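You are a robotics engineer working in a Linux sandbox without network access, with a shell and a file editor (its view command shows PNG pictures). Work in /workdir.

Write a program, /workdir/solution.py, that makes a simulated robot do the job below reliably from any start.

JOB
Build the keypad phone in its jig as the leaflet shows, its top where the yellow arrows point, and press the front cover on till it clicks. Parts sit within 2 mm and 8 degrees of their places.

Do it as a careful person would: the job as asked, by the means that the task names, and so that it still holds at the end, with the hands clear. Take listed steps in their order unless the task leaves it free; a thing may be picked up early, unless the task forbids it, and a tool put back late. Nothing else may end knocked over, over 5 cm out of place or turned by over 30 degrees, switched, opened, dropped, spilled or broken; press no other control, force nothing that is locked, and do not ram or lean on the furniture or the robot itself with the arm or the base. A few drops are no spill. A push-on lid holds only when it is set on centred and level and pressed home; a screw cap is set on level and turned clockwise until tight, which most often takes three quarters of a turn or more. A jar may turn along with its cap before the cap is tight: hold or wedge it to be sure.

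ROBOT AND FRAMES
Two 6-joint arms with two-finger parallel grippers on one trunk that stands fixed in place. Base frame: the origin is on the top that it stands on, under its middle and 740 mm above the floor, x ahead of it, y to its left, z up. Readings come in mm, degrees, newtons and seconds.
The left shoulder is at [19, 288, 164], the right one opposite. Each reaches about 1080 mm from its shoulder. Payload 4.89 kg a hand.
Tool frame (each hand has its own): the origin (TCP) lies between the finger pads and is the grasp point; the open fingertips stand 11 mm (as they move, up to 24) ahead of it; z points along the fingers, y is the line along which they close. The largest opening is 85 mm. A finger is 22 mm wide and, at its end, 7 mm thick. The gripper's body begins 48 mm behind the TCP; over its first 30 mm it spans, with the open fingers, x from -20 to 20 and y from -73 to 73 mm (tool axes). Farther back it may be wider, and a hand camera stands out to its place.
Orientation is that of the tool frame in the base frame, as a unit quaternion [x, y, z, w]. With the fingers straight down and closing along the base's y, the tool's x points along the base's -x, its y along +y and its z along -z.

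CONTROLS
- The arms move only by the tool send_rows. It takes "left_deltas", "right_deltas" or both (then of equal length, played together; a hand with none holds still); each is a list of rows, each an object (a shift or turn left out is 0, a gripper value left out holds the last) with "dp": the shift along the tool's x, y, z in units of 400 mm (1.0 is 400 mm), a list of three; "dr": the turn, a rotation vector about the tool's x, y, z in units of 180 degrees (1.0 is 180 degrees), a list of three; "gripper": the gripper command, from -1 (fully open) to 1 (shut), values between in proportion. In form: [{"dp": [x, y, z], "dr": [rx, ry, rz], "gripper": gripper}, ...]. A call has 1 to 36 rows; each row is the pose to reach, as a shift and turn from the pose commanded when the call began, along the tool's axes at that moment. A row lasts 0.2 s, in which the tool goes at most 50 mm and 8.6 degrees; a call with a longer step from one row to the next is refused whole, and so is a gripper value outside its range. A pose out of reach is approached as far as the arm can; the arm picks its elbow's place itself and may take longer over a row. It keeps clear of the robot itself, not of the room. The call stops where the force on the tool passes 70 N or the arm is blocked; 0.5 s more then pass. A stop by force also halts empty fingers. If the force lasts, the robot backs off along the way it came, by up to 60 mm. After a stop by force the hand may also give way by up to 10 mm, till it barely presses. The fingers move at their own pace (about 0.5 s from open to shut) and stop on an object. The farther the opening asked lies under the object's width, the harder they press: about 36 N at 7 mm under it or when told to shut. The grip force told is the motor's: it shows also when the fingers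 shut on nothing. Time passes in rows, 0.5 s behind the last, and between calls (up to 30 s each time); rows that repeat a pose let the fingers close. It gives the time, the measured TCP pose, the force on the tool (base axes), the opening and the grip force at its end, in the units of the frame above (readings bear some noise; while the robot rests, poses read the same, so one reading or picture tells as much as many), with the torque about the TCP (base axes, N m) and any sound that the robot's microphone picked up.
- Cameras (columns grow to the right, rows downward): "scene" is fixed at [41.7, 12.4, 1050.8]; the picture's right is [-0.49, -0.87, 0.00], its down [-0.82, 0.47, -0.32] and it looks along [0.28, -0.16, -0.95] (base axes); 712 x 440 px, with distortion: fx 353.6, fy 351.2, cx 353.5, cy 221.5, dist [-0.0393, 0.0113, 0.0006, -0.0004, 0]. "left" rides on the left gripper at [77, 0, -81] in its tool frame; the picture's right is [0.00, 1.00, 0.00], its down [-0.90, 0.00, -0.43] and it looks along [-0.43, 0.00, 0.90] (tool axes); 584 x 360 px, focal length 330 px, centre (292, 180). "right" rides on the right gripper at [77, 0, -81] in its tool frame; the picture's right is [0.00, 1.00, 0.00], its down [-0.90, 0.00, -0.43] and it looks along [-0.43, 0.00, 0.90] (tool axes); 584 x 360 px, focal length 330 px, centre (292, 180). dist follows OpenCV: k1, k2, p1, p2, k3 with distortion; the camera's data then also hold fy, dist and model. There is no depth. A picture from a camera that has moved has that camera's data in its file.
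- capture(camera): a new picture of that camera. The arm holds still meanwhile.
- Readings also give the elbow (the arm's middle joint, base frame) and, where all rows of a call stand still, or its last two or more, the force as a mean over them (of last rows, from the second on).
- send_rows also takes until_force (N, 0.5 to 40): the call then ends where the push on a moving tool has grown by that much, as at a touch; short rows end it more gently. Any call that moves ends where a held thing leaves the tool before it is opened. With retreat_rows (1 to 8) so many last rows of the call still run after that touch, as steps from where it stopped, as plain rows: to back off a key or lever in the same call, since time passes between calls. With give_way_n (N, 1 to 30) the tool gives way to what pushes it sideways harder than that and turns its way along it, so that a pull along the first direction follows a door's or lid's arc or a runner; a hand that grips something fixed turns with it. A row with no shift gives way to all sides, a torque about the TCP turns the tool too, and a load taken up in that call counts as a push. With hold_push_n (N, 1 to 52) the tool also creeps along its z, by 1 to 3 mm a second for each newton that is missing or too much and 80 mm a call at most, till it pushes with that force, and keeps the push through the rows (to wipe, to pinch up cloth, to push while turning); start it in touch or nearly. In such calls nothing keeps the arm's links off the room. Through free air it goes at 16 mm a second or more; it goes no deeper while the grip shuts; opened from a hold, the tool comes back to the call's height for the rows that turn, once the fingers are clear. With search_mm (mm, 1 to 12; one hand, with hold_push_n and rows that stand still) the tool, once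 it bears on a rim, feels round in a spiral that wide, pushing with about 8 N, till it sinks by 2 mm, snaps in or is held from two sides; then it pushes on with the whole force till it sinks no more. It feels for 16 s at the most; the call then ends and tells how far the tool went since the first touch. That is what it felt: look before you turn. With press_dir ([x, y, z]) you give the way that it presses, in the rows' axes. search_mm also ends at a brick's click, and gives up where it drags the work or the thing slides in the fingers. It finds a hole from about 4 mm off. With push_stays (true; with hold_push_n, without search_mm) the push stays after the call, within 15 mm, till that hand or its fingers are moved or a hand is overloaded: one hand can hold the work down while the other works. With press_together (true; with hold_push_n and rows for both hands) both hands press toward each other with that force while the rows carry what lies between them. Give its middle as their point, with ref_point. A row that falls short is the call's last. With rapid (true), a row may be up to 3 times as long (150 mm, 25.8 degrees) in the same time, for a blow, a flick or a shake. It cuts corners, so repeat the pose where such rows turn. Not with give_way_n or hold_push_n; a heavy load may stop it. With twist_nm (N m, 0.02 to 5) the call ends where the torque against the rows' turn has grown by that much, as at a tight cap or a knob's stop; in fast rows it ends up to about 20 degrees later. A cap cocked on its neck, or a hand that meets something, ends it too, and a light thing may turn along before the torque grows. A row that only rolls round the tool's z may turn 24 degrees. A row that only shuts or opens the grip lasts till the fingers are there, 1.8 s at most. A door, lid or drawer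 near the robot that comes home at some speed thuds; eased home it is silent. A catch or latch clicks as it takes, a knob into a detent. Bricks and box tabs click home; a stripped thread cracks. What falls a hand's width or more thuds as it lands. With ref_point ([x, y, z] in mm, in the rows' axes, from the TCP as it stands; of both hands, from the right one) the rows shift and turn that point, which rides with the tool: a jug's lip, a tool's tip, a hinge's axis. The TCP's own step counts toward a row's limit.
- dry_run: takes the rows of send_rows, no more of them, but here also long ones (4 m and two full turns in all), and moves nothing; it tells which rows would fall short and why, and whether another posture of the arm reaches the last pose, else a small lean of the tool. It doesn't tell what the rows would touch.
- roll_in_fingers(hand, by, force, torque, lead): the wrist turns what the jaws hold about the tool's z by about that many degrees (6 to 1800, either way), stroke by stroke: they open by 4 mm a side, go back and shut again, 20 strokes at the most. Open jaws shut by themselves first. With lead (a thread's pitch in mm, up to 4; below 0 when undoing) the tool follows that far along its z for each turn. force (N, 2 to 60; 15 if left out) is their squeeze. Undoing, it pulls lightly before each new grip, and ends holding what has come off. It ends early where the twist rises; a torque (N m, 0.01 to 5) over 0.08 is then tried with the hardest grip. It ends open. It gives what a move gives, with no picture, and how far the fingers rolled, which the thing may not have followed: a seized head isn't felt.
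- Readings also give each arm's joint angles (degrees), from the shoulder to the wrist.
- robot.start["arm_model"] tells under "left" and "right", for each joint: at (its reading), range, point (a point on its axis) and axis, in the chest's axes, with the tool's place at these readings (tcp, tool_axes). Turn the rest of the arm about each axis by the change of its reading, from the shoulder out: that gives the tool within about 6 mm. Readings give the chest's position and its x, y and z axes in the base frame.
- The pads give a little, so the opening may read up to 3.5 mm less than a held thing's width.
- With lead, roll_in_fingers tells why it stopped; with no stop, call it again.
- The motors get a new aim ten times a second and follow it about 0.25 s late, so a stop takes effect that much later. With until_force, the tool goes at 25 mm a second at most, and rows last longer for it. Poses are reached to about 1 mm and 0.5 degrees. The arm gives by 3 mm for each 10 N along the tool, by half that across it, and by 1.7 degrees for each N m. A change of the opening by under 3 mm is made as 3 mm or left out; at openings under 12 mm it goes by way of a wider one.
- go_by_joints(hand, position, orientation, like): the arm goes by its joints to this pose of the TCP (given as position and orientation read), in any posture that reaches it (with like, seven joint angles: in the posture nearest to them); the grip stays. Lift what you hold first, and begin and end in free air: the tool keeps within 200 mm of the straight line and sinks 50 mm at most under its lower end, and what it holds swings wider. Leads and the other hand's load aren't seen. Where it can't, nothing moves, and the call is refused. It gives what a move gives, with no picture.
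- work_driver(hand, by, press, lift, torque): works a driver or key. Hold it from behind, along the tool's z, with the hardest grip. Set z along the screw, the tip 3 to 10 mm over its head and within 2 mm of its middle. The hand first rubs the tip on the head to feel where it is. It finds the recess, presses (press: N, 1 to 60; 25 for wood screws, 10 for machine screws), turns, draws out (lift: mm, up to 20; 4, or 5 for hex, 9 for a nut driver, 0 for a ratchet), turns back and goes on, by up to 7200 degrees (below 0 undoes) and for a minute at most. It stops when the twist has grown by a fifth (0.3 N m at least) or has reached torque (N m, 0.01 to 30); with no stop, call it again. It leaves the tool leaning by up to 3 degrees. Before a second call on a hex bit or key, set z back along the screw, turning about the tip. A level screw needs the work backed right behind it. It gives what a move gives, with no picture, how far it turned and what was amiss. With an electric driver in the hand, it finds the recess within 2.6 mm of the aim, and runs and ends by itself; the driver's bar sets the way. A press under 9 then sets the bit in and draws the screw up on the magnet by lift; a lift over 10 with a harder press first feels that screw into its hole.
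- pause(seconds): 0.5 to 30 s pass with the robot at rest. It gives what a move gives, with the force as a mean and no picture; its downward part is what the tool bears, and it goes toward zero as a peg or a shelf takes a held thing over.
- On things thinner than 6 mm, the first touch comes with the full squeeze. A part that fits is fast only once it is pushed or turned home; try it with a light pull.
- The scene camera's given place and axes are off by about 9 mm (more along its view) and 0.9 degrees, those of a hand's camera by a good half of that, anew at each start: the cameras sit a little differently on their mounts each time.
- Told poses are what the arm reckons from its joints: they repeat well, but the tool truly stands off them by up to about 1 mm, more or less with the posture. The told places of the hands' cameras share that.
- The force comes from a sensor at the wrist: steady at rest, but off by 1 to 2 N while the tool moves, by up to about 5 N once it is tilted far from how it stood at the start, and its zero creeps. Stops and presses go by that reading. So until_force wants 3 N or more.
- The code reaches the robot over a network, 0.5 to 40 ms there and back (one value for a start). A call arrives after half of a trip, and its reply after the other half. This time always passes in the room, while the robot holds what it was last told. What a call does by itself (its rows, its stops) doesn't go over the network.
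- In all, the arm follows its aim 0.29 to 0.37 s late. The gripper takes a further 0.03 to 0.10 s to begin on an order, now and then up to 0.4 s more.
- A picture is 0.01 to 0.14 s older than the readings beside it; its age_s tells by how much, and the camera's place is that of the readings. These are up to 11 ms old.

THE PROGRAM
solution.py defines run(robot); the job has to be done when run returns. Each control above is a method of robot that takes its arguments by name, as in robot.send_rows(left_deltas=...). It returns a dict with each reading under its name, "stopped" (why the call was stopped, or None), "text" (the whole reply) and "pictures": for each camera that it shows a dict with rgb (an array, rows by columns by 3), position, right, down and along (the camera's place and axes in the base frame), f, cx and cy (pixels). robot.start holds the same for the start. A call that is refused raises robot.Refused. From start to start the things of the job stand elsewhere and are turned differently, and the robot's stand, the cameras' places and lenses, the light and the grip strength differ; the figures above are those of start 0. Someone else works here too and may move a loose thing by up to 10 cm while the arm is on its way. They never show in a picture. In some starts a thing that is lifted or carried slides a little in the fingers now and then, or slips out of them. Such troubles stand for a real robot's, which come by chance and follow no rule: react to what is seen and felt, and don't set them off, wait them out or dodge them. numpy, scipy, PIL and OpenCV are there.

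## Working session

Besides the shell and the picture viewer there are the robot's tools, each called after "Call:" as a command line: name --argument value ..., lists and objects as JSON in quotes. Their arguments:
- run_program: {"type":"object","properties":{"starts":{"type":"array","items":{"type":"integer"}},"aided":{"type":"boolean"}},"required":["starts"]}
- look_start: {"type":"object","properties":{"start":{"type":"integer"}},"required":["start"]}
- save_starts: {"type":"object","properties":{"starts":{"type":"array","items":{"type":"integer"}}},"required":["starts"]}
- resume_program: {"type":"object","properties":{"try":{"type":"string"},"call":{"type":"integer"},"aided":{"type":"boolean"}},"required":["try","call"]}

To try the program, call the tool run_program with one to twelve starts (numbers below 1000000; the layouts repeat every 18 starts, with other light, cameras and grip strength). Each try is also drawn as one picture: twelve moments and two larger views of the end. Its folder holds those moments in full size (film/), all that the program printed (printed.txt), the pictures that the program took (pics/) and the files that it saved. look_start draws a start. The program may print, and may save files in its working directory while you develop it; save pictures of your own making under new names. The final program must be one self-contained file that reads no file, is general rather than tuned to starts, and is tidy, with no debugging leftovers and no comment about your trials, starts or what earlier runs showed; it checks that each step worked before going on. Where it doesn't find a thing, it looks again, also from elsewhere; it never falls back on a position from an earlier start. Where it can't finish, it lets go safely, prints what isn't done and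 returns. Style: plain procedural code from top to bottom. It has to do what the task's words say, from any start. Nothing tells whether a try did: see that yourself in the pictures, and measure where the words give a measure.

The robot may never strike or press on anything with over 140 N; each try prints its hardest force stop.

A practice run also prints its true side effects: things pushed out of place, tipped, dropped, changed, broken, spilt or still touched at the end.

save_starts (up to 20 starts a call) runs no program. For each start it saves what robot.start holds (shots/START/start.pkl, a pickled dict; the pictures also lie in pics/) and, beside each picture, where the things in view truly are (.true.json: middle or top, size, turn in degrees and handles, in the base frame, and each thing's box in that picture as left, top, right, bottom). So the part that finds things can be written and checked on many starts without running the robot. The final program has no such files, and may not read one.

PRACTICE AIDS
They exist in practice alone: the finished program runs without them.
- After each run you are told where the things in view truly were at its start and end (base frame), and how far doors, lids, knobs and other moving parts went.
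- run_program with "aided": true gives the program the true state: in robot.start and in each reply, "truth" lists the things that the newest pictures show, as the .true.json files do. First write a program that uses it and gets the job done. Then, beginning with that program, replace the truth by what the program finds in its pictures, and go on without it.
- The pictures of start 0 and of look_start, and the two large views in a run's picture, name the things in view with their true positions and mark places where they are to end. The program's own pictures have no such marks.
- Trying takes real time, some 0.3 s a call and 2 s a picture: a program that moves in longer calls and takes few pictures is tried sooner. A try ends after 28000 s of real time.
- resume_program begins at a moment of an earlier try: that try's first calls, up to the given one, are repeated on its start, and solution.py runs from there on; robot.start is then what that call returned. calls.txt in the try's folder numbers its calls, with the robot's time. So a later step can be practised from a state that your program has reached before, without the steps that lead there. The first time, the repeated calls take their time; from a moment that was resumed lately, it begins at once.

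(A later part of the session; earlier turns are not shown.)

```bash
cd /workdir; cat src/b_models.py src/e_setup.py
```

```text
# ---------------------------------------------------------------- what the things look like

def rect(x, y, length, width, z, colour, corner=0.5):
    """A patch of one colour on a thing; the colour None makes it a window."""
    outline = np.array([[1, 1], [-1, 1], [-1, -1], [1, -1]]) * [length / 2, width / 2] + [x, y]
    return outline, z, colour, corner


def disc(x, y, diameter, z, colour):
    angles = np.radians(np.arange(0, 360, 22.5))
    return np.c_[np.cos(angles), np.sin(angles)] * diameter * 0.51 + [x, y], z, colour, 0.0


def arrow(y, z, colour):
    half = np.array([[19.6, 9.3], [19.6, 3.2], [-45.3, 3.2]])
    return np.vstack([[[48.3, 0]], half, half[::-1] * [1, -1]]) + [0, y], z, colour, 1.2


def log_colour(rgb):
    return np.log(np.asarray(rgb, np.float32) + 15)


def make_model(patches, outlined=True, glossy=False, plain=False, solids=()):
    """Paints the patches over each other and samples their edges and their colours.

    An edge's normal points away from its inner colour. Its contrast is zero where it
    borders on whatever lies behind the thing. On a glossy thing only hues count.
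    Solids are boxes, given by two corners, that may hide edges.
    """
    low, high = patches[0][0].min(0), patches[0][0].max(0)
    origin, scale = low - 3, 10
    colours = list(dict.fromkeys([None] + [patch[2] for patch in patches]))
    painting = np.zeros(((high - low + 6) * scale).astype(int)[::-1], np.uint8)
    heights = np.zeros(painting.shape, np.float32)
    for outline, z, colour, _ in patches:
        corners = [np.round((outline - origin) * scale).astype(np.int32)]
        cv2.fillPoly(painting, corners, colours.index(colour))
        cv2.fillPoly(heights, corners, z)

    edges = []
    for outline, z, colour, corner in patches if outlined else patches[1:]:
        for a, b in zip(outline, np.roll(outline, -1, 0)):
            along = (b - a) / np.linalg.norm(b - a)
            length = np.linalg.norm(b - a) - 2 * corner
            count = max(1, round(1.3 * np.sqrt(length)))
            for t in corner + (np.arange(count) + 0.5) / count * length:
                point, normal = a + t * along, np.array([along[1], -along[0]])
                cells = np.round((point + np.outer([-0.4, 0.4], normal) - origin) * scale).astype(int)
                inner, outer = painting[cells[:, 1], cells[:, 0]].tolist()
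                if colours[inner] != colour:
                    continue
                if not inner:
                    inner, outer, normal = outer, inner, -normal
                contrast = log_colour(colours[outer or inner]) - log_colour(colours[inner])
                contrast -= glossy * contrast.mean()
                if colour and not outer:
                    point = point - BEVEL * normal
                if not outer or np.linalg.norm(contrast) > 0.2:
                    edges.append([*point, z, *normal, 0, *contrast, inner * 16 + outer if outer else 0])
    edges = np.array(edges + [[x, y, 0, *rest] for x, y, _, *rest in edges if plain])
    kinds, counts = np.unique(edges[:, 9], return_inverse=True, return_counts=True)[1:]

    spots = []
    for index, colour in enumerate(colours):
        depth = cv2.distanceTransform(((painting == index) & (heights > 0)).astype(np.uint8), cv2.DIST_L2, 5)
        if depth.any():
            rows, columns = np.nonzero(depth >= min(0.7 * depth.max(), (1.2 if colour else 4) * scale))
            chosen = np.linspace(0, len(rows) - 1, 24 if index < 2 else 9).astype(int)
            rows, columns = rows[chosen], columns[chosen]
            places = np.c_[np.c_[columns, rows] / scale + origin, heights[rows, columns]]
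            spots.append({"colour": log_colour(colour or colours[1]), "window": not colour, "places": places})

    face = cv2.erode((painting > 0).astype(np.uint8), np.ones((19, 19), np.uint8))
    pitch = 4 if face.shape[1] < 300 else 8
    rows, columns = np.array(np.nonzero(face[::pitch, ::pitch])) * pitch
    return {"points": edges[:, :3], "normals": edges[:, 3:6], "contrast": edges[:, 6:9].astype(np.float32),
            "kinds": kinds, "weights": 1 / (counts[kinds] * len(counts)), "spots": spots,
            "face": np.c_[np.c_[columns, rows] / scale + origin, heights[rows, columns]],
            "size": high - low, "level": float(np.median(edges[edges[:, 2] > 0, 2])), "glossy": glossy, "plain": plain, "solids": list(solids)}


BLACK, WHITE, GOLD, TEAL = (32, 33, 35), (224, 228, 234), (228, 192, 105), (56, 142, 152)
GREEN, ORANGE, PALE, GREY = (55, 133, 76), (205, 104, 34), (190, 192, 197), (120, 122, 126)
YELLOW, BRASS = (215, 170, 25), (165, 138, 75)
BLOCK_TOP, BEVEL = 22.0, 0.2

JIG = make_model([rect(0, 0, 180, 113, 8.0, (80, 80, 83)), arrow(44, 8.2, YELLOW), arrow(-44, 8.2, YELLOW)]
                 + [disc(x, y, 7.3, 8.4, PALE) for x in (-82, 82) for y in (-49, 49)],
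                 outlined=False, solids=[np.array([[-68, -31, 0], [68, 31, BLOCK_TOP + 2]])])
MODELS = {
    "rear shell": make_model([
        rect(0, 0, 126, 54, 3.5, TEAL, 9), rect(-14, 0, 30, 20.5, 1.6, PALE), disc(28, 10, 11.2, 1.6, BLACK),
        rect(30, -13, 5.6, 5.6, 1.6, BLACK), rect(53, 8, 5.6, 7.4, 1.6, PALE), rect(51, -9, 8.2, 4.6, 1.6, GREEN),
        rect(-54, 10, 5.6, 6.8, 1.6, PALE), rect(-52, -12, 4.4, 9.3, 1.6, ORANGE)]),
    "battery": make_model([
        rect(0, 0, 50, 34, 5, PALE, 2), rect(22.85, 0, 4.3, 34, 5, BLACK),
        rect(22.8, -6.7, 2.7, 2.2, 5, GOLD), rect(22.8, -10.7, 2.7, 2.2, 5, GOLD)]),
    "loudspeaker": make_model([disc(0, 0, 18, 5, BLACK), disc(0, 0, 10.3, 5, GREY), disc(0, 0, 4.75, 5, BLACK)]),
    "camera": make_model([rect(0, 0, 10, 10, 5, BLACK, 1), disc(0, 0, 7.8, 5, (181, 156, 99)), disc(0, 0, 5.25, 5, (49, 54, 74))]),
    "torch": make_model([
        rect(0, 0, 9, 12, 5, WHITE, 1), rect(-2.3, 2, 2.5, 1.8, 5, GOLD), rect(-2.3, -2, 2.5, 1.8, 5, GOLD),
        rect(3.8, 0, 1.4, 5.6, 5, (219, 198, 83))]),
    "headphone socket": make_model([rect(0, 0, 14, 8, 5, GREEN, 1), rect(-4.2, 2, 2.7, 2, 5, GOLD), rect(-4.2, -2, 2.7, 2, 5, GOLD)]),
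    "charging socket": make_model([
        rect(0, 0, 9, 11, 5, (135, 137, 140), 1), rect(2.8, 2.05, 2.7, 2, 5, BRASS), rect(2.8, -2.05, 2.7, 2, 5, BRASS)], glossy=True),
    "motor": make_model([rect(0, 0, 7, 15, 5, ORANGE, 1), rect(0, 0, 3.8, 6, 5, GREY)]),
    "main board": make_model([rect(0, 0, 120, 49, 1.2, (50, 100, 75), 7)] + [
        disc(x, y, 5, 1.2, (248, 225, 140)) for x in (-10.5, -26.5, -34.5, -42.5, -50.5) for y in (-11.7, 0, 11.7)]),
    "display": make_model([
        rect(0, 0, 46, 38, 3.6, WHITE), rect(3, 0, 37.6, 35.5, 3.6, (35, 42, 65), 1.5),
        rect(-19.6, 0, 4.4, 19.7, 3.6, (200, 120, 60))], outlined=False),
    "earpiece": make_model([rect(0, 0, 7, 14, 3.6, PALE, 2), rect(0, 0, 3.4, 9.7, 3.6, BLACK, 1)]),
    "call key strip": make_model([
        rect(0, 0, 9, 34.4, 6.3, (70, 72, 76)), rect(0, 11.7, 9, 11, 6.3, (50, 160, 75)), rect(0, -11.7, 9, 11, 6.3, (205, 50, 45))]),
    "keypad": make_model(
        [rect(0, 0, 30.6, 34.4, 6.3, (45, 45, 48), 1), rect(-10.9, 11.7, 2.5, 2.5, 6.3, PALE)]
        + [rect(x, y, 4.6, 3.4, 6.3, PALE, 1) for x in (-12, -4, 4, 12) for y in (-11.7, 0, 11.7) if (x, y) != (-12, 11.7)]),
    "front cover": make_model([
        rect(0, 0, 126, 54, 10.3, TEAL, 9), rect(54, 0, 1.6, 11.7, 10.3, (32, 68, 73)), rect(26.1, 0, 35.6, 33.6, 10.3, None, 1),
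        rect(-10.6, 0, 12, 36.8, 10.3, None, 1), rect(-38.5, 0, 34, 37, 10.3, None, 1)]),
}


def part(rests_on, seat, height, grip_yaw, depth, grip_at=(0, 0), feel_at=(0, 0), alike=360, proud=0.0):
    """Where a part goes and how it is held: the jaws close along its y (grip_yaw 0) or its x (90), depth
    below its top; grip_at and feel_at keep the fingers off the shell's pins. It looks the same turned by
    alike, and stands proud by so much till it is pressed home."""
    return {"rests_on": rests_on, "seat": frame(*seat), "height": height, "grip_yaw": grip_yaw,
            "depth": depth, "grip_at": grip_at, "feel_at": feel_at, "alike": alike, "proud": proud}


# In the leaflet's order.
PARTS = {
    "rear shell": part("jig", (0, 0, BLOCK_TOP), 4.8, 0, 5.5),
    "battery": part("rear shell", (-14, 0, 1.6), 5, 90, 3.7),
    "loudspeaker": part("rear shell", (28, 10, 1.6), 5, 0, 3.7, alike=1),
    "camera": part("rear shell", (30, -13, 1.6), 5, 90, 3.7, alike=90),
    "torch": part("rear shell", (53, 8, 1.6), 5, 90, 3.7, (0, -3), (0, -5.5)),
    "headphone socket": part("rear shell", (51, -9, 1.6), 5, 90, 3.7, (0, -2), (0, 6.5)),
    "charging socket": part("rear shell", (-54, 10, 1.6), 5, 90, 3.7),
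    "motor": part("rear shell", (-52, -12, 1.6), 5, 90, 3.7, alike=180),
    "main board": part("rear shell", (0, 0, 7.3), 2.6, 0, 4.6),
    "display": part("main board", (23, 0, 1.2), 3.4, 0, 3.2),
    "earpiece": part("main board", (54, 0, 1.2), 3.3, 0, 3.1, (4.5, 0), alike=180),
    "call key strip": part("main board", (-10.5, 0, 1.2), 6.3, 0, 3.5, (-2, 0)),
    "keypad": part("main board", (-38.5, 0, 1.2), 6.3, 0, 3.5, (-5, 0)),
    "front cover": part("rear shell", (0, 0, 3.5), 10.3, 0, 6.0, proud=1.5),
}
ORDER = list(PARTS)


def add_postures(name, colour):
    """Adds the part as it lies on its back or side, a plain box, and returns the names of these postures."""
    (short, long), height, is_round = sorted(MODELS[name]["size"]), PARTS[name]["height"], PARTS[name]["alike"] == 1
    postures = {name + " on its back": (short, height)}
    if not is_round:
        postures[name + " on its side"] = height, short
    for posture, (length, top) in postures.items():
        outline = disc(0, 0, long / 1.02, top, colour) if is_round else rect(0, 0, length, long, top, colour, 1)
        MODELS[posture] = make_model([outline], plain=True)
        PARTS[posture] = {**PARTS[name], "height": top, "grip_yaw": 0, "depth": min(top - 1, 4.5),
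                          "grip_at": (0, 0), "feel_at": (0, 0), "alike": 1 if is_round else 180}
    return list(postures)


POSTURES = {name: add_postures(name, colour) for name, colour in (
    ("loudspeaker", BLACK), ("camera", BLACK), ("torch", WHITE), ("headphone socket", GREEN), ("charging socket", PALE),
    ("motor", ORANGE), ("earpiece", PALE), ("call key strip", (70, 72, 76)))}


# ---------------------------------------------------------------- getting ready

jig_poses = {}
working = {"hand": None}


def use_hand(robot, hand):
    """Brings this hand over the work and swings the other arm out of its way, high over the table."""
    other = "left" if hand == "right" else "right"
    if working["hand"] == hand:
        return
    arc = np.arange(0, 76, 15)
    if working["hand"] is None:
        done = all(move(robot, arm, at_height(hand_pose(arm), 430), raised(arm)) for arm in SIDE)
    else:
        done = (move(robot, other, at_height(hand_pose(other), 130), over_middle(other), raised(other))
                and move(robot, hand, *[raised(hand, swing) for swing in arc[::-1]]))
    if not (done and move(robot, other, *[raised(other, swing) for swing in arc])
            and move(robot, hand, over_middle(hand), opening=85)):
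        raise Trouble("the arms could not change places")
    working["hand"] = hand


def over_middle(hand):
    return frame(300, SIDE[hand] * 60, 330)


def near_leaflet(pose, opening):
    """Whether the hand or wrist at this pose reaches into the space behind the jig, where the leaflet leans."""
    tip, body = (opening / 2 + 7, -tip_length(opening)), (50 + 0.27 * opening, 48)
    outline = (11, *tip), (-11, *tip), (20, *body), (-20, *body), (-100, 25, 70), (60, 60, 330), (-60, 60, 330)
    corners = transform(pose, [(x, side * y, z) for side in (-1, 1) for x, y, z in outline])
    return any(x - 0.45 * z > 110 and abs(y) < 380 for jig in jig_poses.values() for x, y, z in corners - jig[:3, 3])


def go_over(robot, hand, goal, opening):
    """Brings the hand over the goal, if the goal is in reach with some room to spare. Where space is tight, it
    turns nearer the table's middle. It doesn't work far out on its own side, where its elbow would swing back."""
    if abs(wrist_angle(hand, goal)[1]) > 172 or SIDE[hand] * (goal - jig_poses.get(hand, goal))[1, 3] > 200:
        return False
    start, above = (at_height(pose, max(pose[2, 3], 68)) for pose in (hand_pose(hand), goal))
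    around = [shifted(goal, x, y) for x in (-8, 8) for y in (-8, 8)]
    inward = -100 * np.sign(goal[1, 3])
    for way in ([start, above], [start, shifted(start, 40, inward), shifted(above, 40, inward), above]):
        if reachable(robot, hand, *way, goal, *around):
            return move(robot, hand, *way, opening=opening, hold=2)
    return False


def look_from(robot, hand, pose):
    """A view from this pose, or None if the arm can't get there."""
    return take_view(robot, hand) if not near_leaflet(pose, 85) and go_over(robot, hand, pose, 85) else None


def find_jig(robot, hand):
    for x, y in ((200, -60), (320, -60), (330, 40), (250, -220)):
        view = look_from(robot, hand, frame(x, y, 240))
        for score, pose in sightings(view, JIG, 0) if view else []:
            if score > 0.45:
                return frame(*pose[:2, 3], 0, yaw_of(pose))
    raise Trouble("the jig was not found")


def calibrate(robot, hand, jig):
    """Finds how the camera sits on the hand, and the jig's pose, from views of the jig and a touch on its block."""
    views, edges = [], []
    for turn in (0, 90, 180):
        for ahead, aside, z in ((20, -25, 140), (35, 20, 75), (-35, -15, 75)):
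            view = look_from(robot, hand, jig @ frame(yaw=-SIDE[hand] * turn) @ frame(ahead, aside, z))
            hits = sightings(view, JIG, 0, jig[:3, 3], 35, yaw_of(jig) + np.arange(-3, 4, 1.5), 1) if view else []
            if hits:
                views.append(view)
                edges.append(find_edges(view, JIG, hits[0][1], 1.5))
    if len(views) < 5:
        raise Trouble("the jig could not be seen from enough sides")

    def apply(x):
        mounts[hand] = shifted(nudge(TOLD_MOUNT, [0, 0, 0, *x[2:5]]), x[0], x[1])
        return nudge(jig, x[5:] * [1, 1, 1, 0.1, 0.1, 1])

    x = np.zeros(11)
    for reach in (2.5, 1.5, 1.5):
        x = least_squares(lambda x: np.r_[edge_misfit(views, edges, apply(x)), 0.03 * x], x, loss="soft_l1", f_scale=0.3).x
        edges = [find_edges(view, JIG, apply(x), reach) for view in views]
    jig = apply(x)
    if np.median([quality(view, JIG, jig) for view in views]) < 0.4:
        raise Trouble("the views of the jig do not agree")

    opening = 30
    expected = frame(*jig[:2, 3], jig[2, 3] + BLOCK_TOP + tip_length(opening), yaw_of(jig))
    move(robot, hand, at_height(expected, 80), shifted(expected, z=14), opening=opening, hold=1)
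    if move(robot, hand, shifted(expected, z=-14), pace=1.0, until_force=4):
        raise Trouble("the jig's block was not felt")
    error = hand_pose(hand)[2, 3] - expected[2, 3]
    mounts[hand] = shifted(mounts[hand], z=error)
    jig_poses[hand] = frame(*jig[:2, 3], jig[2, 3] + error, yaw_of(jig))
    move(robot, hand, at_height(expected, 80))


def survey(robot, hand, side):
    """Overlapping views of the table on one side (1: left, -1: right) of the jig."""
    jig = jig_poses[hand]
    spots = ((25, 130), (-105, 130), (-95, 230), (30, 230), (30, 330), (-70, 320))
    views = [look_from(robot, hand, frame(jig[0, 3] + x, jig[1, 3] + side * y, 105, side * 90)) for x, y in spots]
    return [view for view in views if view]
```

```bash
cd /workdir; cat src/c_see.py; cat dev/mk.sh dev/res.sh dev/dbg.py dev/drop.py dev/off.py; ls runs | tail -30
```

```text
# ---------------------------------------------------------------- seeing

# A hand's pose is its tool frame turned upright: z back along the fingers, x away from the camera.
UPRIGHT_TOOL = np.diag([-1.0, 1.0, -1.0, 1.0])
TOLD_MOUNT = UPRIGHT_TOOL @ nudge(frame(76.9, 0.1, -81.4, 90), [0, 0, 0, -25.45, 0, 0])
FLAT, LEVEL, FREE = [9, 9, 0, 0, 0, 9], [9, 9, 9, 0, 0, 9], [9, 9, 9, 3, 3, 9]
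mounts = {}


def tip_length(opening):
    """How far the fingertips stand ahead of the TCP; they swing on an arc."""
    return np.sqrt(57.0 ** 2 - (opening / 2 - 5.5) ** 2) - 32.6


def make_view(hand, picture, position, opening):
    """A picture with the hand's pose and a mask of the pixels that the fingers leave free.
    The fingers are grey, which gives the white balance."""
    pose = frame(*position)
    axes = np.array([picture["right"], picture["down"], picture["along"]]).T
    pose[:3, :3] = Rotation.from_matrix(axes @ TOLD_MOUNT[:3, :3].T).as_matrix()
    view = {"hand": hand, "pose": pose, "f": picture["f"], "centre": np.array([picture["cx"], picture["cy"]]) - 0.5}
    fingers = np.zeros(picture["rgb"].shape[:2], np.uint8)
    tip, gap = tip_length(opening), opening / 2
    section = [(gap, -tip), (gap + 7, -tip), (gap + 15, 20 - tip), (gap + 15, 50 - tip), (gap, 50 - tip)]
    for side in (-1, 1):
        pixels = project(view, transform(pose, [(x, side * y, z) for x in (-11, 11) for y, z in section]))
        cv2.fillConvexPoly(fingers, cv2.convexHull(np.round(pixels).astype(np.int32)), 1)
    view["free"] = cv2.erode(1 - fingers, np.ones((5, 5), np.uint8), borderValue=0)
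    logs = log_colour(cv2.blur(picture["rgb"], (5, 5)))
    hues = logs - logs.mean(2, keepdims=True)
    cast = np.median(hues[cv2.erode(fingers, np.ones((25, 25), np.uint8), borderValue=0) > 0], axis=0)
    cast = np.median(hues[np.linalg.norm(hues - cast, axis=2) < 0.1], axis=0)
    view["rgb"] = (picture["rgb"].astype(np.float32) + 15) * np.exp(-cast) - 14
    return view


def camera_of(view):
    return view["pose"] @ mounts.get(view["hand"], TOLD_MOUNT)


def project(view, points):
    camera = camera_of(view)
    local = (points - camera[:3, 3]) @ camera[:3, :3]
    return local[..., :2] / np.maximum(local[..., 2:], 1.0) * view["f"] + view["centre"]


def sample(image, pixels, mode=cv2.INTER_LINEAR):
    return cv2.remap(image, np.asarray(pixels, np.float32), None, mode)


def footprint(view, z):
    """Where the picture's corners lie on the level z."""
    camera = camera_of(view)
    corners = np.array([[1, 1], [1, -1], [-1, -1], [-1, 1]]) * view["centre"] / view["f"]
    rays = np.c_[corners, np.ones(4)] @ camera[:3, :3].T
    return (camera[:3, 3] + rays * (z - camera[2, 3]) / np.minimum(rays[:, 2:], -0.4))[:, :2]


def likeness(logs, spot, gain=-0.1, leeway=0.6):
    """How well log colours match a model's spot: strict about hue, lenient about saturation and brightness."""
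    difference = logs - spot["colour"]
    brightness = difference @ np.full(3, 1 / 3, np.float32)
    tint = spot["colour"] - spot["colour"].mean()
    saturation = np.linalg.norm(tint) + 1e-6
    paler = (difference @ (tint / saturation)) ** 2
    hue = np.einsum("...k,...k", difference, difference) - 3 * brightness ** 2 - paler
    match = np.exp(-0.5 * (hue / (0.1 + 0.06 * saturation) ** 2 + paler / (0.1 + 0.4 * saturation) ** 2
                           + ((brightness - gain) / leeway) ** 2))
    return 1 - match if spot["window"] else match


def search(view, model, foot, centre=None, radius=0.0, yaws=None, count=1):
    """The best level poses of a model in a view, found on a plan of the view at the model's height."""
    z, extent = foot + model["level"], np.linalg.norm(model["size"]) / 2
    cell = float(np.clip(extent / 35, 0.6, 1.5))
    corners = footprint(view, z)
    low, high = corners.min(0), corners.max(0)
    if centre is not None:
        low, high = np.maximum(low, centre[:2] - radius), np.minimum(high, centre[:2] + radius)
    if (high - low).min() < 2 * cell:
        return []
    if yaws is None:
        yaws = np.linspace(0, 360, max(24, round(2.2 * extent / cell)), endpoint=False)
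    pad = int(extent / cell) + 2
    nx, ny = ((high - low) / cell).astype(int)
    xs, ys = (low[i] + cell * np.arange(-pad, n + pad) for i, n in enumerate((nx, ny)))
    pixels = project(view, np.dstack([*np.meshgrid(xs, ys), np.full((len(ys), len(xs)), z)]))
    blur = 0.35 * cell * view["f"] / (camera_of(view)[2, 3] - z)
    logs = log_colour(sample(cv2.GaussianBlur(view["rgb"], (0, 0), blur), pixels))
    box = np.ones((3, 3), np.uint8)
    hidden = cv2.erode(sample(view["free"], pixels, cv2.INTER_NEAREST), box) == 0
    gx, gy = (cv2.Sobel(logs, cv2.CV_32F, d, 1 - d, scale=0.25) for d in (1, 0))
    xx, xy, yy = (np.einsum("ijk,ijk->ij", a, b) for a, b in ((gx, gx), (gx, gy), (gy, gy)))

    answers = {}
    for kind in range(model["kinds"].max() + 1):
        contrast = model["contrast"][model["kinds"] == kind][0]
        size = np.linalg.norm(contrast)
        power = np.maximum(xx + yy, max(0.3 * size, 0.12) ** 2)
        if size:
            ax, ay = (g @ (contrast / size) / np.sqrt(power) for g in (gx, gy))
        for way in range(16):
            c, s = float(np.cos(way * np.pi / 8)), float(np.sin(way * np.pi / 8))
            answer = np.maximum(c * ax + s * ay, 0) if size else (c * c * xx + 2 * c * s * xy + s * s * yy) / power
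            answers[kind, way] = cv2.dilate(np.where(hidden, np.float32(0.3), answer * answer), box)
    colours = [np.where(hidden, 0.3, likeness(logs, spot)).astype(np.float32) for spot in model["spots"]]

    best, best_yaw = np.zeros((ny, nx), np.float32), np.zeros((ny, nx), np.float32)
    for yaw in yaws:
        turn = frame(yaw=yaw)
        ways = np.round((np.degrees(np.arctan2(*model["normals"][:, 1::-1].T)) + yaw) / 22.5).astype(int) % 16
        terms = [(answers[kind, way], 0.5 * weight) for kind, way, weight in zip(model["kinds"], ways, model["weights"])]
        for image, spot in zip(colours, model["spots"]):
            terms += [(image, 0.5 / len(colours) / len(spot["places"]))] * len(spot["places"])
        places = np.vstack([model["points"]] + [spot["places"] for spot in model["spots"]])
        score = np.zeros((ny, nx), np.float32)
        for (image, weight), (i, j) in zip(terms, np.round(transform(turn, places)[:, :2] / cell).astype(int) + pad):
            cv2.scaleAdd(image[j:j + ny, i:i + nx], weight, score, dst=score)
        best_yaw[score > best] = yaw
        best = np.maximum(best, score)

    poses = []
    for _ in range(count):
        j, i = np.unravel_index(best.argmax(), best.shape)
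        if best[j, i] > 0.4:
            poses.append(frame(low[0] + i * cell, low[1] + j * cell, foot, best_yaw[j, i]))
        cv2.circle(best, (int(i), int(j)), int(model["size"].min() / cell), 0, -1)
    return poses


def in_sight(view, model, pose, points):
    """Which of the model's points are in the picture and hidden by neither the fingers nor its solids."""
    seen = sample(view["free"], project(view, transform(pose, points))[None], cv2.INTER_NEAREST)[0] > 0
    eye = transform(np.linalg.inv(pose), camera_of(view)[:3, 3])
    for corners in model["solids"]:
        crossings = (corners[:, None] - points) / (eye - points + 1e-9)
        seen &= np.maximum(crossings.min(0).max(1), 0) >= crossings.max(0).min(1)
    return seen


def find_edges(view, model, pose, reach):
    """Looks for each of the model's edges within reach (pixels) across its expected place."""
    points, normals = transform(pose, model["points"]), model["normals"] @ pose[:3, :3].T
    size = np.linalg.norm(model["contrast"], axis=1)
    to_eye = camera_of(view)[:3, 3] - points
    wall = (normals * to_eye).sum(1) / to_eye[:, 2]
    clear = np.where(model["points"][:, 2] == 0, wall > 0.25, (wall < 0.06) | (size > 0) | model["plain"])
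    seen = in_sight(view, model, pose, model["points"]) & clear
    pixels = project(view, points)
    along = project(view, points + 0.2 * np.cross(pose[:3, 2], normals)) - pixels
    along /= np.linalg.norm(along, axis=1, keepdims=True) + 1e-9
    across = along[:, ::-1] * [-1, 1]
    offsets = np.arange(-reach - 1.5, reach + 1.6, 0.5)
    lines = pixels[:, None] + across[:, None] * offsets[:, None]
    profile = sum(sample(view["rgb"], lines + k * along[:, None], cv2.INTER_CUBIC) for k in (-0.7, 0, 0.7)).clip(0) / 3
    if model["glossy"]:
        profile[size > 0] *= 128 / (profile[size > 0].mean(2, keepdims=True) + 1)
    rise = profile[:, 4:] - profile[:, :-4]
    jump = log_colour(profile[:, 4:]) - log_colour(profile[:, :-4])
    strength = np.linalg.norm(jump, axis=2)
    expected = model["contrast"] / np.maximum(size, 1e-6)[:, None]
    agreement = np.where(size[:, None] > 0, (jump * expected[:, None]).sum(2) / (strength + 1e-6), 1.0)
    slope = np.linalg.norm(rise, axis=2) * (agreement > 0.5)
    offsets = offsets[2:-2]
    left, middle, right = slope[:, :-2], slope[:, 1:-1], slope[:, 2:]
    peaks = (middle >= left) & (middle > right) & (strength[:, 1:-1] > np.maximum(0.15 * size, 0.07)[:, None])
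    merit = peaks * np.sqrt(middle) * np.exp(-(offsets[1:-1] / (reach + 0.5)) ** 2)
    rows, best = np.arange(len(points)), merit.argmax(1)
    left, middle, right = left[rows, best], middle[rows, best], right[rows, best]
    offset = offsets[best + 1] + 0.25 * (left - right) / np.minimum(left - 2 * middle + right, -1e-6)
    found = seen & (merit[rows, best] > 0)
    return {"seen": seen, "found": found, "offset": offset, "points": model["points"][found],
            "pixels": (pixels + across * offset[:, None])[found], "across": across[found]}


def edge_misfit(views, edges, pose):
    return np.concatenate([((project(view, transform(pose, e["points"])) - e["pixels"]) * e["across"]).sum(1)
                           for view, e in zip(views, edges)])


def refine(views, model, pose, freedom=FLAT, reaches=(4, 2.5, 1.5)):
    """Fits the pose to the edges in the views; freedom is the leeway along and about its axes."""
    freedom = np.array(freedom, float)
    for reach in reaches:
        edges = [find_edges(view, model, pose, reach) for view in views]
        solution = least_squares(lambda x: np.r_[edge_misfit(views, edges, nudge(pose, x * freedom)), x],
                                 np.zeros(6), loss="cauchy", f_scale=reach / 3, max_nfev=12, xtol=1e-3, ftol=1e-3)
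        pose = nudge(pose, solution.x * freedom)
    return pose


def stands_out(view, model, pose):
    """From 0 to 1: whether a plain box shows an even face that differs from its surroundings all round."""
    image, rim = cv2.blur(view["rgb"], (3, 3)), (model["points"] + 1.3 * model["normals"])[model["points"][:, 2] > 0]
    face, rim = (log_colour(sample(image, project(view, transform(pose, places))[None])[0])
                 for places in (model["face"] * [0.85, 0.85, 1], rim))
    face, rim = (np.linalg.norm(logs - np.median(face, axis=0), axis=1) for logs in (face, rim))
    return ((rim > max(0.12, 1.5 * np.percentile(face, 90))).mean() * (face < 0.22).mean()) ** 3


def quality(view, model, pose):
    """From 0 to 1: how well the view bears out the model's edges and colours at this pose."""
    edges = find_edges(view, model, pose, 1.5)
    weights = model["weights"] * edges["seen"]
    hits = edges["found"] * np.exp(-(edges["offset"] / 1.3) ** 4)
    seen = []
    for spot in model["spots"]:
        places = spot["places"][in_sight(view, model, pose, spot["places"])]
        if len(places):
            seen.append((spot, log_colour(sample(view["rgb"], project(view, transform(pose, places))[None]))))
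    gains = [np.median(logs - spot["colour"]) for spot, logs in seen if not spot["window"]]
    if len(gains) < min(2, len(model["spots"])):
        return 0.0
    gain = np.clip(np.mean(gains), -0.5, 0.3)
    matches = [likeness(logs, spot, gain, 0.4).mean() for spot, logs in seen]
    score = weights @ hits / max(weights.sum(), 0.4) * np.sqrt(np.mean(matches) * min(matches) ** 0.5)
    return float(score * stands_out(view, model, pose) if model["plain"] else score)


def sightings(view, model, foot, centre=None, radius=0.0, yaws=None, count=2):
    """The places in a view that look like the model, as (quality, pose), the best first."""
    hits, size = [], model["size"].max()
    freedom, reaches = (FREE, (7, 5, 3, 1.5)) if size > 100 else (LEVEL if size > 30 else FLAT, (4, 2.5, 1.5))
    for pose in search(view, model, foot, centre, radius, yaws, count):
        turns = (0, 180) if yaws is None else (0,)
        poses = [refine([view], model, pose @ frame(yaw=turn), freedom, reaches) for turn in turns]
        hits.append(max(((quality(view, model, pose), pose) for pose in poses), key=lambda hit: hit[0]))
    return sorted(hits, key=lambda hit: -hit[0])


#!/bin/bash
# mk.sh [footer.py]: build solution.py from src (+ practice footer)
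cd /workdir; cat src/[a-y]_*.py $@ > solution.py; python3 -c "import ast;ast.parse(open('solution.py').read())" && wc -l solution.py
#!/bin/bash
# res.sh RUN part [last part]: build a practice program that resumes before that part; prints the call number
cd /workdir
cat > dev/_res.py <<E

def run(robot):
    robot=_Proxy(robot); readings.update(robot.start)
    m,j,p,w,n,first,sol=pickle.load(open('/workdir/runs/$1/state_$2.pkl','rb'))
    for k in sol: MODELS[k]['solids']=sol[k]
    mounts.update(m); jig_poses.update(j); placed.update(p); working.update(w); spares.update(w.get('spares',{})); _CALLS[0]=n
    surveys.update(pickle.load(open('/workdir/runs/$1/surveys.pkl','rb')))
    names=ORDER; last='$3'.replace('_',' ')
    try:
        for name in names[names.index(first):names.index(last)+1 if last else None]: fit_part(robot,name)
        if not last: press_cover(robot)
    except Trouble as e: print('TROUBLE',e)
    rise(robot,working['hand'],150)
E
dev/mk.sh dev/dbg.py $4 dev/_res.py
python3 -c "import pickle;print('call',pickle.load(open('/workdir/runs/$1/state_$2.pkl','rb'))[4])"


# ======== practice footer
import pickle
np.set_printoptions(precision=2,suppress=True,linewidth=200)
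_LOG=open('log.txt','w'); _print=print
def print(*a,**k):
    _print(*a,file=_LOG,flush=True)
    if str(a[0]).startswith(('Not fin','The phone','TROUBLE','SUMMARY')): _print(*a)
_N=[0]; _TAG=['']; _CALLS=[0]; _TRUTH={}; _SEEN={}
TN={'rear shell':'rear shell','battery':'flat battery','loudspeaker':'round loudspeaker','camera':'square camera','torch':'torch lamp','headphone socket':'headphone socket','charging socket':'charging socket','motor':'vibration motor','main board':'main board','display':'display','earpiece':'earpiece','call key strip':'call key strip','keypad':'number keypad','front cover':'front cover'}
def _ps(T):
    if isinstance(T,np.ndarray) and T.shape==(4,4): return '<%.2f %.2f %.2f | %.1f t%.1f>'%(*T[:3,3],yaw_of(T),tilt_of(T))
    if isinstance(T,(tuple,list)): return '('+', '.join(_ps(t) for t in T)+')'
    if isinstance(T,float): return '%.2f'%T
    return str(T)
def _tr(name):
    t=_TRUTH.get(TN.get(name.split(' on its')[0]))
    return '' if not t else f" TRUE {t['centre']} {wrap(t['yaw']+90):.0f} t{t['tilt']} z{t['foot_top_z']}"
class _Proxy:
    def __init__(s,r): s.r=r; s.start=r.start; s.Refused=r.Refused
    def __getattr__(s,k):
        def f(**kw):
            _CALLS[0]+=1
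            r=getattr(s.r,k)(**kw)
            if k=='capture':
                hand=kw['camera']; _TRUTH.clear(); _TRUTH.update({t['name']:t for t in r.get('truth') or []}); _SEEN.update(_TRUTH)
                pickle.dump({'pic':r['pictures'][hand],'hand':hand,'r':{k:v for k,v in readings.items() if k not in('pictures','arm_model','text','truth')},'truth':r.get('truth'),'mount':mounts.get(hand)},open(f'v{_N[0]:03d}_{_TAG[0]}.pkl','wb')); _N[0]+=1
            elif k!='dry_run':
                _TRUTH.update({t['name']:t for t in r.get('truth') or []}); _SEEN.update(_TRUTH)
                extra={a:b for a,b in r.items() if a not in('text','pictures','truth','time','head pan, tilt') and b and not a.startswith(('stopped in','stops so')) and not a.startswith(('left_','right_','chest')) and 'allow a turn' not in a}
                if 'changed by as much' in str(extra.get('stopped')): extra.pop('stopped')
                if extra: print(f'      ! call {_CALLS[0]}',{a:str(b)[:75] for a,b in extra.items()},_ps([np.array(r[h+'_position']) for h in SIDE if h+'_deltas' in kw]),[r[h+'_force'] for h in SIDE if h+'_deltas' in kw])
            return r
        return f
def _wrap(fn,show):
    f=globals()[fn]
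    def g(*a,**k):
        old=_TAG[0]; name=next((x for x in a if isinstance(x,str) and x in PARTS),None)
        if fn not in('lower','carry','best_fit'): _TAG[0]=fn+('-'+name.replace(' ','_') if name else '')
        n0=_N[0]; r=f(*a,**k); _TAG[0]=old
        print(f'[{_CALLS[0]} v{n0}] {fn}',show(a,r),_tr(name) if name and _N[0]>n0 else '')
        return r
    globals()[fn]=g
_wrap('calibrate',lambda a,r:(a[1],_ps(jig_poses[a[1]]),mounts[a[1]][:3,3]-TOLD_MOUNT[:3,3]))
_wrap('survey',lambda a,r:(a[1],len(r)))
_wrap('examine',lambda a,r:f'{a[2]} guess {_ps(a[3])} -> {_ps(r)}')
_wrap('reach_for',lambda a,r:_ps(r))
_wrap('look_around',lambda a,r:_ps(r))
_wrap('tip_over',lambda a,r:_ps(r))
_wrap('turn_over',lambda a,r:_ps(r))
_wrap('set_down',lambda a,r:_ps(hand_pose(a[1])))
_wrap('best_fit',lambda a,r:_ps(r))
_wrap('pick',lambda a,r:f"{_ps(r)} opening {readings[a[1]+'_opening']} f {readings[a[1]+'_grasp_force']}")
_wrap('lower',lambda a,r:f"err {hand_pose(a[1])[:3,3]-a[2][:3,3]} yaw {wrap(yaw_of(hand_pose(a[1]))-yaw_of(a[2])):.2f} F {readings[a[1]+'_force']}")
_wrap('has_slid',lambda a,r:f"{r} {_ps(working['slide'])} opening {readings[a[2]['hand']+'_opening']} at {_ps(a[3]['pose']@a[1])}"+_tr(a[0]))
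_wrap('feel_top',lambda a,r:f"{a[2]} {_ps(r)} F {readings[a[1]+'_force']}"+_tr(a[2]))
_wrap('press_home',lambda a,r:f"{a[2]} {r}")
_wrap('look_at_support',lambda a,r:_ps(placed[PARTS[a[2]]['rests_on']]))
_wrap('note_placed',lambda a,r:f"{a[1]} err {step_between(seat_of(a[0],a[1]),turned_like(a[1],a[2],0))}")
_refine=refine
def refine(views,model,pose,*a,**k):
    r=_refine(views,model,pose,*a,**k)
    if _TAG[0].startswith(('pick')):
        d=(np.linalg.inv(views[0]['pose'])@r-np.linalg.inv(views[0]['pose'])@pose)[:3,3]
        print('      refine: hand-frame shift',d[:2],'yaw %.1f'%step_between(pose,r)[5],'q %.2f'%quality(views[0],model,r))
    return r
_wrap('fit_part',lambda a,r:f'=========== {a[1]} done')
_wrap('press_cover',lambda a,r:'')
_fit=fit_part
def fit_part(robot,name):
    if not _SAVED: pickle.dump(surveys,open('surveys.pkl','wb')); _SAVED.append(1)
    pickle.dump((mounts,jig_poses,placed,{**working,'spares':spares},_CALLS[0],name,{k:m['solids'] for k,m in MODELS.items()}),open('state_'+name.replace(' ','_')+'.pkl','wb'))
    print(f'[{_CALLS[0]}] ----------- {name}')
    _fit(robot,name)
_SAVED=[]
_run=run
def run(robot): _run(_Proxy(robot))

_carry=carry; _DROPPED=set()
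def carry(robot,hand,name,held,target):
    if name in _DROPPED or name not in ORDER: return _carry(robot,hand,name,held,target)
    _DROPPED.add(name)
    rng=np.random.default_rng(int(abs(hand_pose(hand)[0,3])*1000))
    above = at_height(target, seat_of(hand, name)[2, 3] + 14) @ np.linalg.inv(held)
    rise(robot,hand,above[2,3],pace=12); a=hand_pose(hand); way=line(hand,a,above,5); p=way[int(rng.uniform(0,0.999)*len(way))]
    lean=rng.uniform(0,55) if name in POSTURES else rng.uniform(0,12)
    p=nudge(p,[0,0,0,0,lean,0])
    if near_leaflet(p,40) or not reachable(robot,hand,p): p=nudge(p,[0,0,0,0,-lean,0]); lean=0
    move(robot,hand,p,hold=1); w=readings[hand+'_opening']; set_jaws(robot,hand,w+10); take_view(robot,hand)
    print('      DROPPED lean %.0f'%lean,_tr(name)); move(robot,hand,nudge(p,[0,0,0,0,-lean,0]))
    return False

_lower=lower; _rng=np.random.default_rng(int(abs(readings.get('x',0))))
_OFF=[None]
def lower(robot,hand,goal,clear):
    if _OFF[0]:
        name=_OFF[0]; _OFF[0]=None
        rng=np.random.default_rng(int(abs(goal[0,3])*1000)); a=rng.uniform(0,6.283); r=rng.uniform(1.3,2.3)
        goal=shifted(goal,r*np.cos(a),r*np.sin(a)); print(f'      offset {name} {r*np.cos(a):.1f} {r*np.sin(a):.1f}')
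    return _lower(robot,hand,goal,clear)
_hs=has_slid; _DONE=set()
def has_slid(name,*a):
    r=_hs(name,*a)
    if not r and name not in _DONE: _OFF[0]=name; _DONE.add(name)
    return r
022_start6
023_start2
023_start4
023_start5
023_start7
023_start8
023_start9
024_start9
025_start2
025_start23
025_start27
025_start28
025_start30
025_start31
025_start32
025_start33
025_start34
025_start7
026_start2
027_start2
028_start2
029_start2
030_start31
031_start31
032_start31
033_start31
034_start35
034_start36
034_start37
034_start45
```

```bash
cd /workdir; for s in 35 36 37 45; do echo "=== $s"; tail -n 22 runs/034_start$s/log.txt | cut -c1-230; done; ls runs/034_start35 | head -20
```

```text
=== 35
      refine: hand-frame shift [-0.    0.25] yaw 0.0 q 0.84
[737 v100] lower err [-0.01  0.9   1.39] yaw 0.00 F [-0.5, 0.0, 1.0] 
[741 v99] pick None opening 49.6 f 0.1  TRUE [282.0, 62.0, 18.0] -13 t18 z[-1.0, 37.0]
[747 v102] best_fit (0.79, <281.96 60.34 13.03 | -11.9 t17.8>) 
[747 v100] examine rear shell guess <282.13 60.26 13.00 | -13.0 t17.5> -> <281.96 60.34 13.03 | -11.9 t17.8>  TRUE [282.0, 62.0, 18.0] -13 t18 z[-1.0, 37.0]
[749 v102] reach_for (0, 0) 
[752 v102] feel_top rear shell -0.59 F [0.2, 1.1, 0.9] TRUE [282.0, 62.0, 18.0] -13 t18 z[-1.0, 37.0] 
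      refine: hand-frame shift [ 0.05 -0.07] yaw 0.0 q 0.84
[761 v103] lower err [0.33 1.24 1.19] yaw 0.12 F [-0.6, 0.5, 10.1] 
[765 v102] pick None opening 54.9 f 0.0  TRUE [282.0, 62.0, 18.0] -13 t18 z[-1.0, 37.0]
[771 v105] best_fit (0.81, <281.62 60.03 12.80 | -11.7 t18.0>) 
[771 v103] examine rear shell guess <281.96 60.34 13.03 | -11.9 t17.8> -> <281.62 60.03 12.80 | -11.7 t18.0>  TRUE [282.0, 62.0, 18.0] -13 t18 z[-1.0, 37.0]
[773 v105] reach_for (0, 0) 
[776 v105] feel_top rear shell -0.43 F [-0.4, 0.5, 0.9] TRUE [282.0, 62.0, 18.0] -13 t18 z[-1.0, 37.0] 
      refine: hand-frame shift [0.64 0.02] yaw -0.0 q 0.82
[785 v106] lower err [0.21 1.21 1.95] yaw -0.07 F [-0.2, 0.1, 1.8] 
[791 v106] lower err [0.08 0.02 3.  ] yaw 0.17 F [-0.6, -0.3, 1.4] 
[794 v106] lower err [-0.06  0.39  3.3 ] yaw 0.06 F [-0.4, -0.3, 1.4] 
[795 v105] pick None opening 59.1 f 0.1  TRUE [282.0, 62.0, 18.0] -13 t18 z[-1.0, 37.0]
[801 v108] best_fit (0.80, <281.77 60.01 12.59 | -11.7 t18.0>) 
[801 v106] examine rear shell guess <281.62 60.03 12.80 | -11.7 t18.0> -> <281.77 60.01 12.59 | -11.7 t18.0>  TRUE [282.0, 62.0, 18.0] -13 t18 z[-1.0, 37.0]
Not finished: the rear shell could not be seated. Still to be fitted: ['rear shell', 'battery', 'loudspeaker', 'camera', 'torch', 'headphone socket', 'charging socket', 'motor', 'main board', 'display', 'earpiece', 'call key strip
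=== 36
[1675 v208] examine loudspeaker on its back guess <303.65 -4.08 -0.68 | 7.1 t0.0> -> <303.45 -4.06 -0.36 | 6.9 t0.0>  TRUE [304.0, -3.0, 3.0] 70 t180 z[0.0, 5.0]
[1677 v210] reach_for (0, 0) 
[1680 v210] feel_top loudspeaker on its back -0.18 F [-0.6, 1.7, 0.1] TRUE [304.0, -3.0, 3.0] 70 t180 z[0.0, 5.0] 
      refine: hand-frame shift [-0.09 -0.07] yaw 1.5 q 0.89
[1689 v211] lower err [ 0.24 -0.06  3.42] yaw 0.19 F [-0.3, 0.4, 0.3] 
[1692 v211] lower err [0.28 0.35 3.52] yaw -0.15 F [0.0, 1.4, 0.0] 
[1698 v211] lower err [0.59 0.63 3.42] yaw -0.15 F [-0.3, 1.8, 0.0] 
[1699 v210] pick None opening 24.0 f 0.0  TRUE [304.0, -4.0, 3.0] 70 t180 z[0.0, 5.0]
[1699 v210] turn_over (loudspeaker on its back, <303.45 -4.06 -0.36 | 6.9 t0.0>)  TRUE [304.0, -4.0, 3.0] 70 t180 z[0.0, 5.0]
[1705 v213] best_fit (0.91, <303.37 -4.31 -0.38 | 8.7 t0.0>) 
[1705 v211] examine loudspeaker on its back guess <303.45 -4.06 -0.36 | 6.9 t0.0> -> <303.37 -4.31 -0.38 | 6.7 t0.0>  TRUE [304.0, -4.0, 3.0] 70 t180 z[0.0, 5.0]
[1707 v213] reach_for (0, 0) 
[1710 v213] feel_top loudspeaker on its back -0.05 F [-0.4, 1.8, -0.2] TRUE [304.0, -4.0, 3.0] 70 t180 z[0.0, 5.0] 
      refine: hand-frame shift [-0.09 -0.1 ] yaw 3.3 q 0.89
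[1722 v214] lower err [-0.3  -0.07  3.22] yaw 0.08 F [-0.2, 1.6, 0.0] 
[1734 v214] lower err [0.25 0.17 3.52] yaw 0.08 F [-0.7, 1.1, 0.2] 
[1738 v214] lower err [ 0.35 -0.02  3.52] yaw 0.08 F [-0.4, 1.5, 0.6] 
[1739 v213] pick None opening 24.0 f 0.0  TRUE [304.0, -4.0, 3.0] 70 t180 z[0.0, 5.0]
[1739 v213] turn_over (loudspeaker on its back, <303.37 -4.31 -0.38 | 6.7 t0.0>)  TRUE [304.0, -4.0, 3.0] 70 t180 z[0.0, 5.0]
[1745 v216] best_fit (0.85, <303.70 -4.53 -0.76 | 7.0 t0.0>) 
[1745 v214] examine loudspeaker on its back guess <303.37 -4.31 -0.38 | 6.7 t0.0> -> <303.70 -4.53 -0.76 | 7.0 t0.0>  TRUE [304.0, -4.0, 3.0] 70 t180 z[0.0, 5.0]
Not finished: the loudspeaker could not be seated. Still to be fitted: ['loudspeaker', 'camera', 'torch', 'headphone socket', 'charging socket', 'motor', 'main board', 'display', 'earpiece', 'call key strip', 'keypad', 'front cove
=== 37
[618 v98] pick None opening 54.8 f 0.1  TRUE [287.0, 21.0, 16.0] 18 t5 z[5.0, 27.0]
[624 v101] best_fit (0.77, <286.78 20.99 10.21 | 17.3 t4.8>) 
[624 v99] examine rear shell guess <285.35 20.70 10.35 | 17.2 t4.9> -> <286.78 20.99 10.21 | 17.3 t4.8>  TRUE [287.0, 21.0, 16.0] 18 t5 z[5.0, 27.0]
[626 v101] reach_for (0, 0) 
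[629 v101] feel_top rear shell -0.17 F [0.1, 1.0, 1.4] TRUE [287.0, 21.0, 16.0] 18 t5 z[5.0, 27.0] 
      refine: hand-frame shift [-0.01 -0.05] yaw 0.0 q 0.83
[634 v102] lower err [-1.21  0.56  7.33] yaw -0.17 F [-0.2, 0.8, 0.9] 
[640 v102] lower err [0.23 0.28 2.19] yaw -0.29 F [0.9, -1.3, 1.5] 
[642 v102] lower err [-0.75  1.04  7.28] yaw -0.40 F [0.6, 1.9, 1.4] 
[643 v101] pick None opening 59.2 f 0.0  TRUE [287.0, 21.0, 16.0] 18 t5 z[5.0, 27.0]
[649 v104] best_fit (0.78, <287.01 20.99 9.97 | 17.4 t4.7>) 
[649 v102] examine rear shell guess <286.78 20.99 10.21 | 17.3 t4.8> -> <287.01 20.99 9.97 | 17.4 t4.7>  TRUE [287.0, 21.0, 16.0] 18 t5 z[5.0, 27.0]
[651 v104] reach_for (0, 0) 
[654 v104] feel_top rear shell -0.03 F [0.5, 0.6, 0.9] TRUE [287.0, 21.0, 16.0] 18 t5 z[5.0, 27.0] 
      refine: hand-frame shift [-0.25 -0.03] yaw -0.0 q 0.81
[659 v105] lower err [-0.96 -0.3   7.62] yaw 0.05 F [0.5, 1.5, 0.8] 
[662 v105] lower err [-0.02  0.31  2.16] yaw 0.06 F [1.6, -1.4, 1.2] 
[664 v105] lower err [-0.5   0.88  7.48] yaw -0.41 F [0.9, 0.3, 0.8] 
[665 v104] pick None opening 59.2 f 0.1  TRUE [287.0, 21.0, 16.0] 18 t5 z[5.0, 27.0]
[671 v107] best_fit (0.78, <286.84 20.75 10.05 | 17.4 t4.8>) 
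[671 v105] examine rear shell guess <287.01 20.99 9.97 | 17.4 t4.7> -> <286.84 20.75 10.05 | 17.4 t4.8>  TRUE [287.0, 21.0, 16.0] 18 t5 z[5.0, 27.0]
Not finished: the rear shell could not be seated. Still to be fitted: ['rear shell', 'battery', 'loudspeaker', 'camera', 'torch', 'headphone socket', 'charging socket', 'motor', 'main board', 'display', 'earpiece', 'call key strip
=== 45
[220 v44] pick <-10.78 -0.00 -21.56 | -90.0 t15.4> opening 50.0 f 16.6  TRUE [56.0, 290.0, 16.0] 3 t0 z[13.0, 19.0]
      DROPPED lean 6  TRUE [94.0, 129.0, 16.0] 5 t0 z[13.0, 18.0]
[233 v49] best_fit (0.91, <93.28 128.71 13.20 | 5.1 t0.0>) 
[233 v47] examine battery guess <93.52 126.59 13.00 | 3.3 t0.0> -> <93.28 128.71 13.20 | 5.1 t0.0>  TRUE [94.0, 129.0, 16.0] 5 t0 z[13.0, 18.0]
[235 v49] reach_for (90, 0) 
[238 v49] feel_top battery 0.53 F [0.1, -0.1, 1.0] TRUE [94.0, 129.0, 16.0] 5 t0 z[13.0, 18.0] 
      refine: hand-frame shift [-0.1  0.1] yaw 0.1 q 0.90
[248 v50] lower err [0.21 0.1  0.24] yaw -0.38 F [0.7, 0.2, 0.1] 
[250 v49] pick <-0.18 -0.00 -22.78 | -90.0 t0.0> opening 50.0 f 16.9  TRUE [94.0, 129.0, 16.0] 5 t0 z[13.0, 18.0]
[254 v52] has_slid False (0.00, 0.99) opening 50.0 at <204.94 0.73 38.12 | -1.1 t0.5> TRUE [205.0, 1.0, 40.0] -1 t0 z[37.0, 43.0] 
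[263 v52] lower err [ 0.16 -0.05  0.52] yaw 0.30 F [-0.4, -0.3, 5.9] 
[268 v52] feel_top battery 0.42 F [0.4, 0.0, 1.2] TRUE [209.0, 0.0, 26.0] 0 t0 z[23.0, 29.0] 
[269 v52] press_home battery True 
[275 v54] best_fit (0.87, <208.47 0.56 23.83 | 0.1 t0.0>) 
[275 v52] examine battery guess <208.24 0.07 23.70 | 0.2 t0.0> -> <208.47 0.56 23.83 | 0.1 t0.0>  TRUE [209.0, 0.0, 26.0] 0 t0 z[24.0, 29.0]
[275 v54] note_placed battery err [ 0.23  0.49  0.14  0.    0.   -0.11] 
[275 v41] fit_part =========== battery done  TRUE [209.0, 0.0, 26.0] 0 t0 z[24.0, 29.0]
[275] ----------- loudspeaker
[278 v54] look_at_support <0.43 0.30 22.00 | 0.1 t0.0> 
[303 v57] best_fit (0.95, <119.14 318.13 13.26 | 3.4 t0.0>) 
[303 v55] examine loudspeaker guess <119.43 318.70 13.00 | 3.3 t0.0> -> <119.14 318.13 13.26 | 3.4 t0.0>  TRUE [120.0, 318.0, 16.0] 3 t0 z[13.0, 18.0]
Not finished: the loudspeaker is out of reach. Still to be fitted: ['loudspeaker', 'camera', 'torch', 'headphone socket', 'charging socket', 'motor', 'main board', 'display', 'earpiece', 'call key strip', 'keypad', 'front cover']
calls.txt
film
film.png
log.txt
pics
printed.txt
solution.py
state_rear_shell.pkl
surveys.pkl
v000_.pkl
v001_calibrate.pkl
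v002_calibrate.pkl
v003_calibrate.pkl
v004_calibrate.pkl
v005_calibrate.pkl
v006_calibrate.pkl
v007_calibrate.pkl
v008_calibrate.pkl
v009_calibrate.pkl
v010_survey.pkl
```

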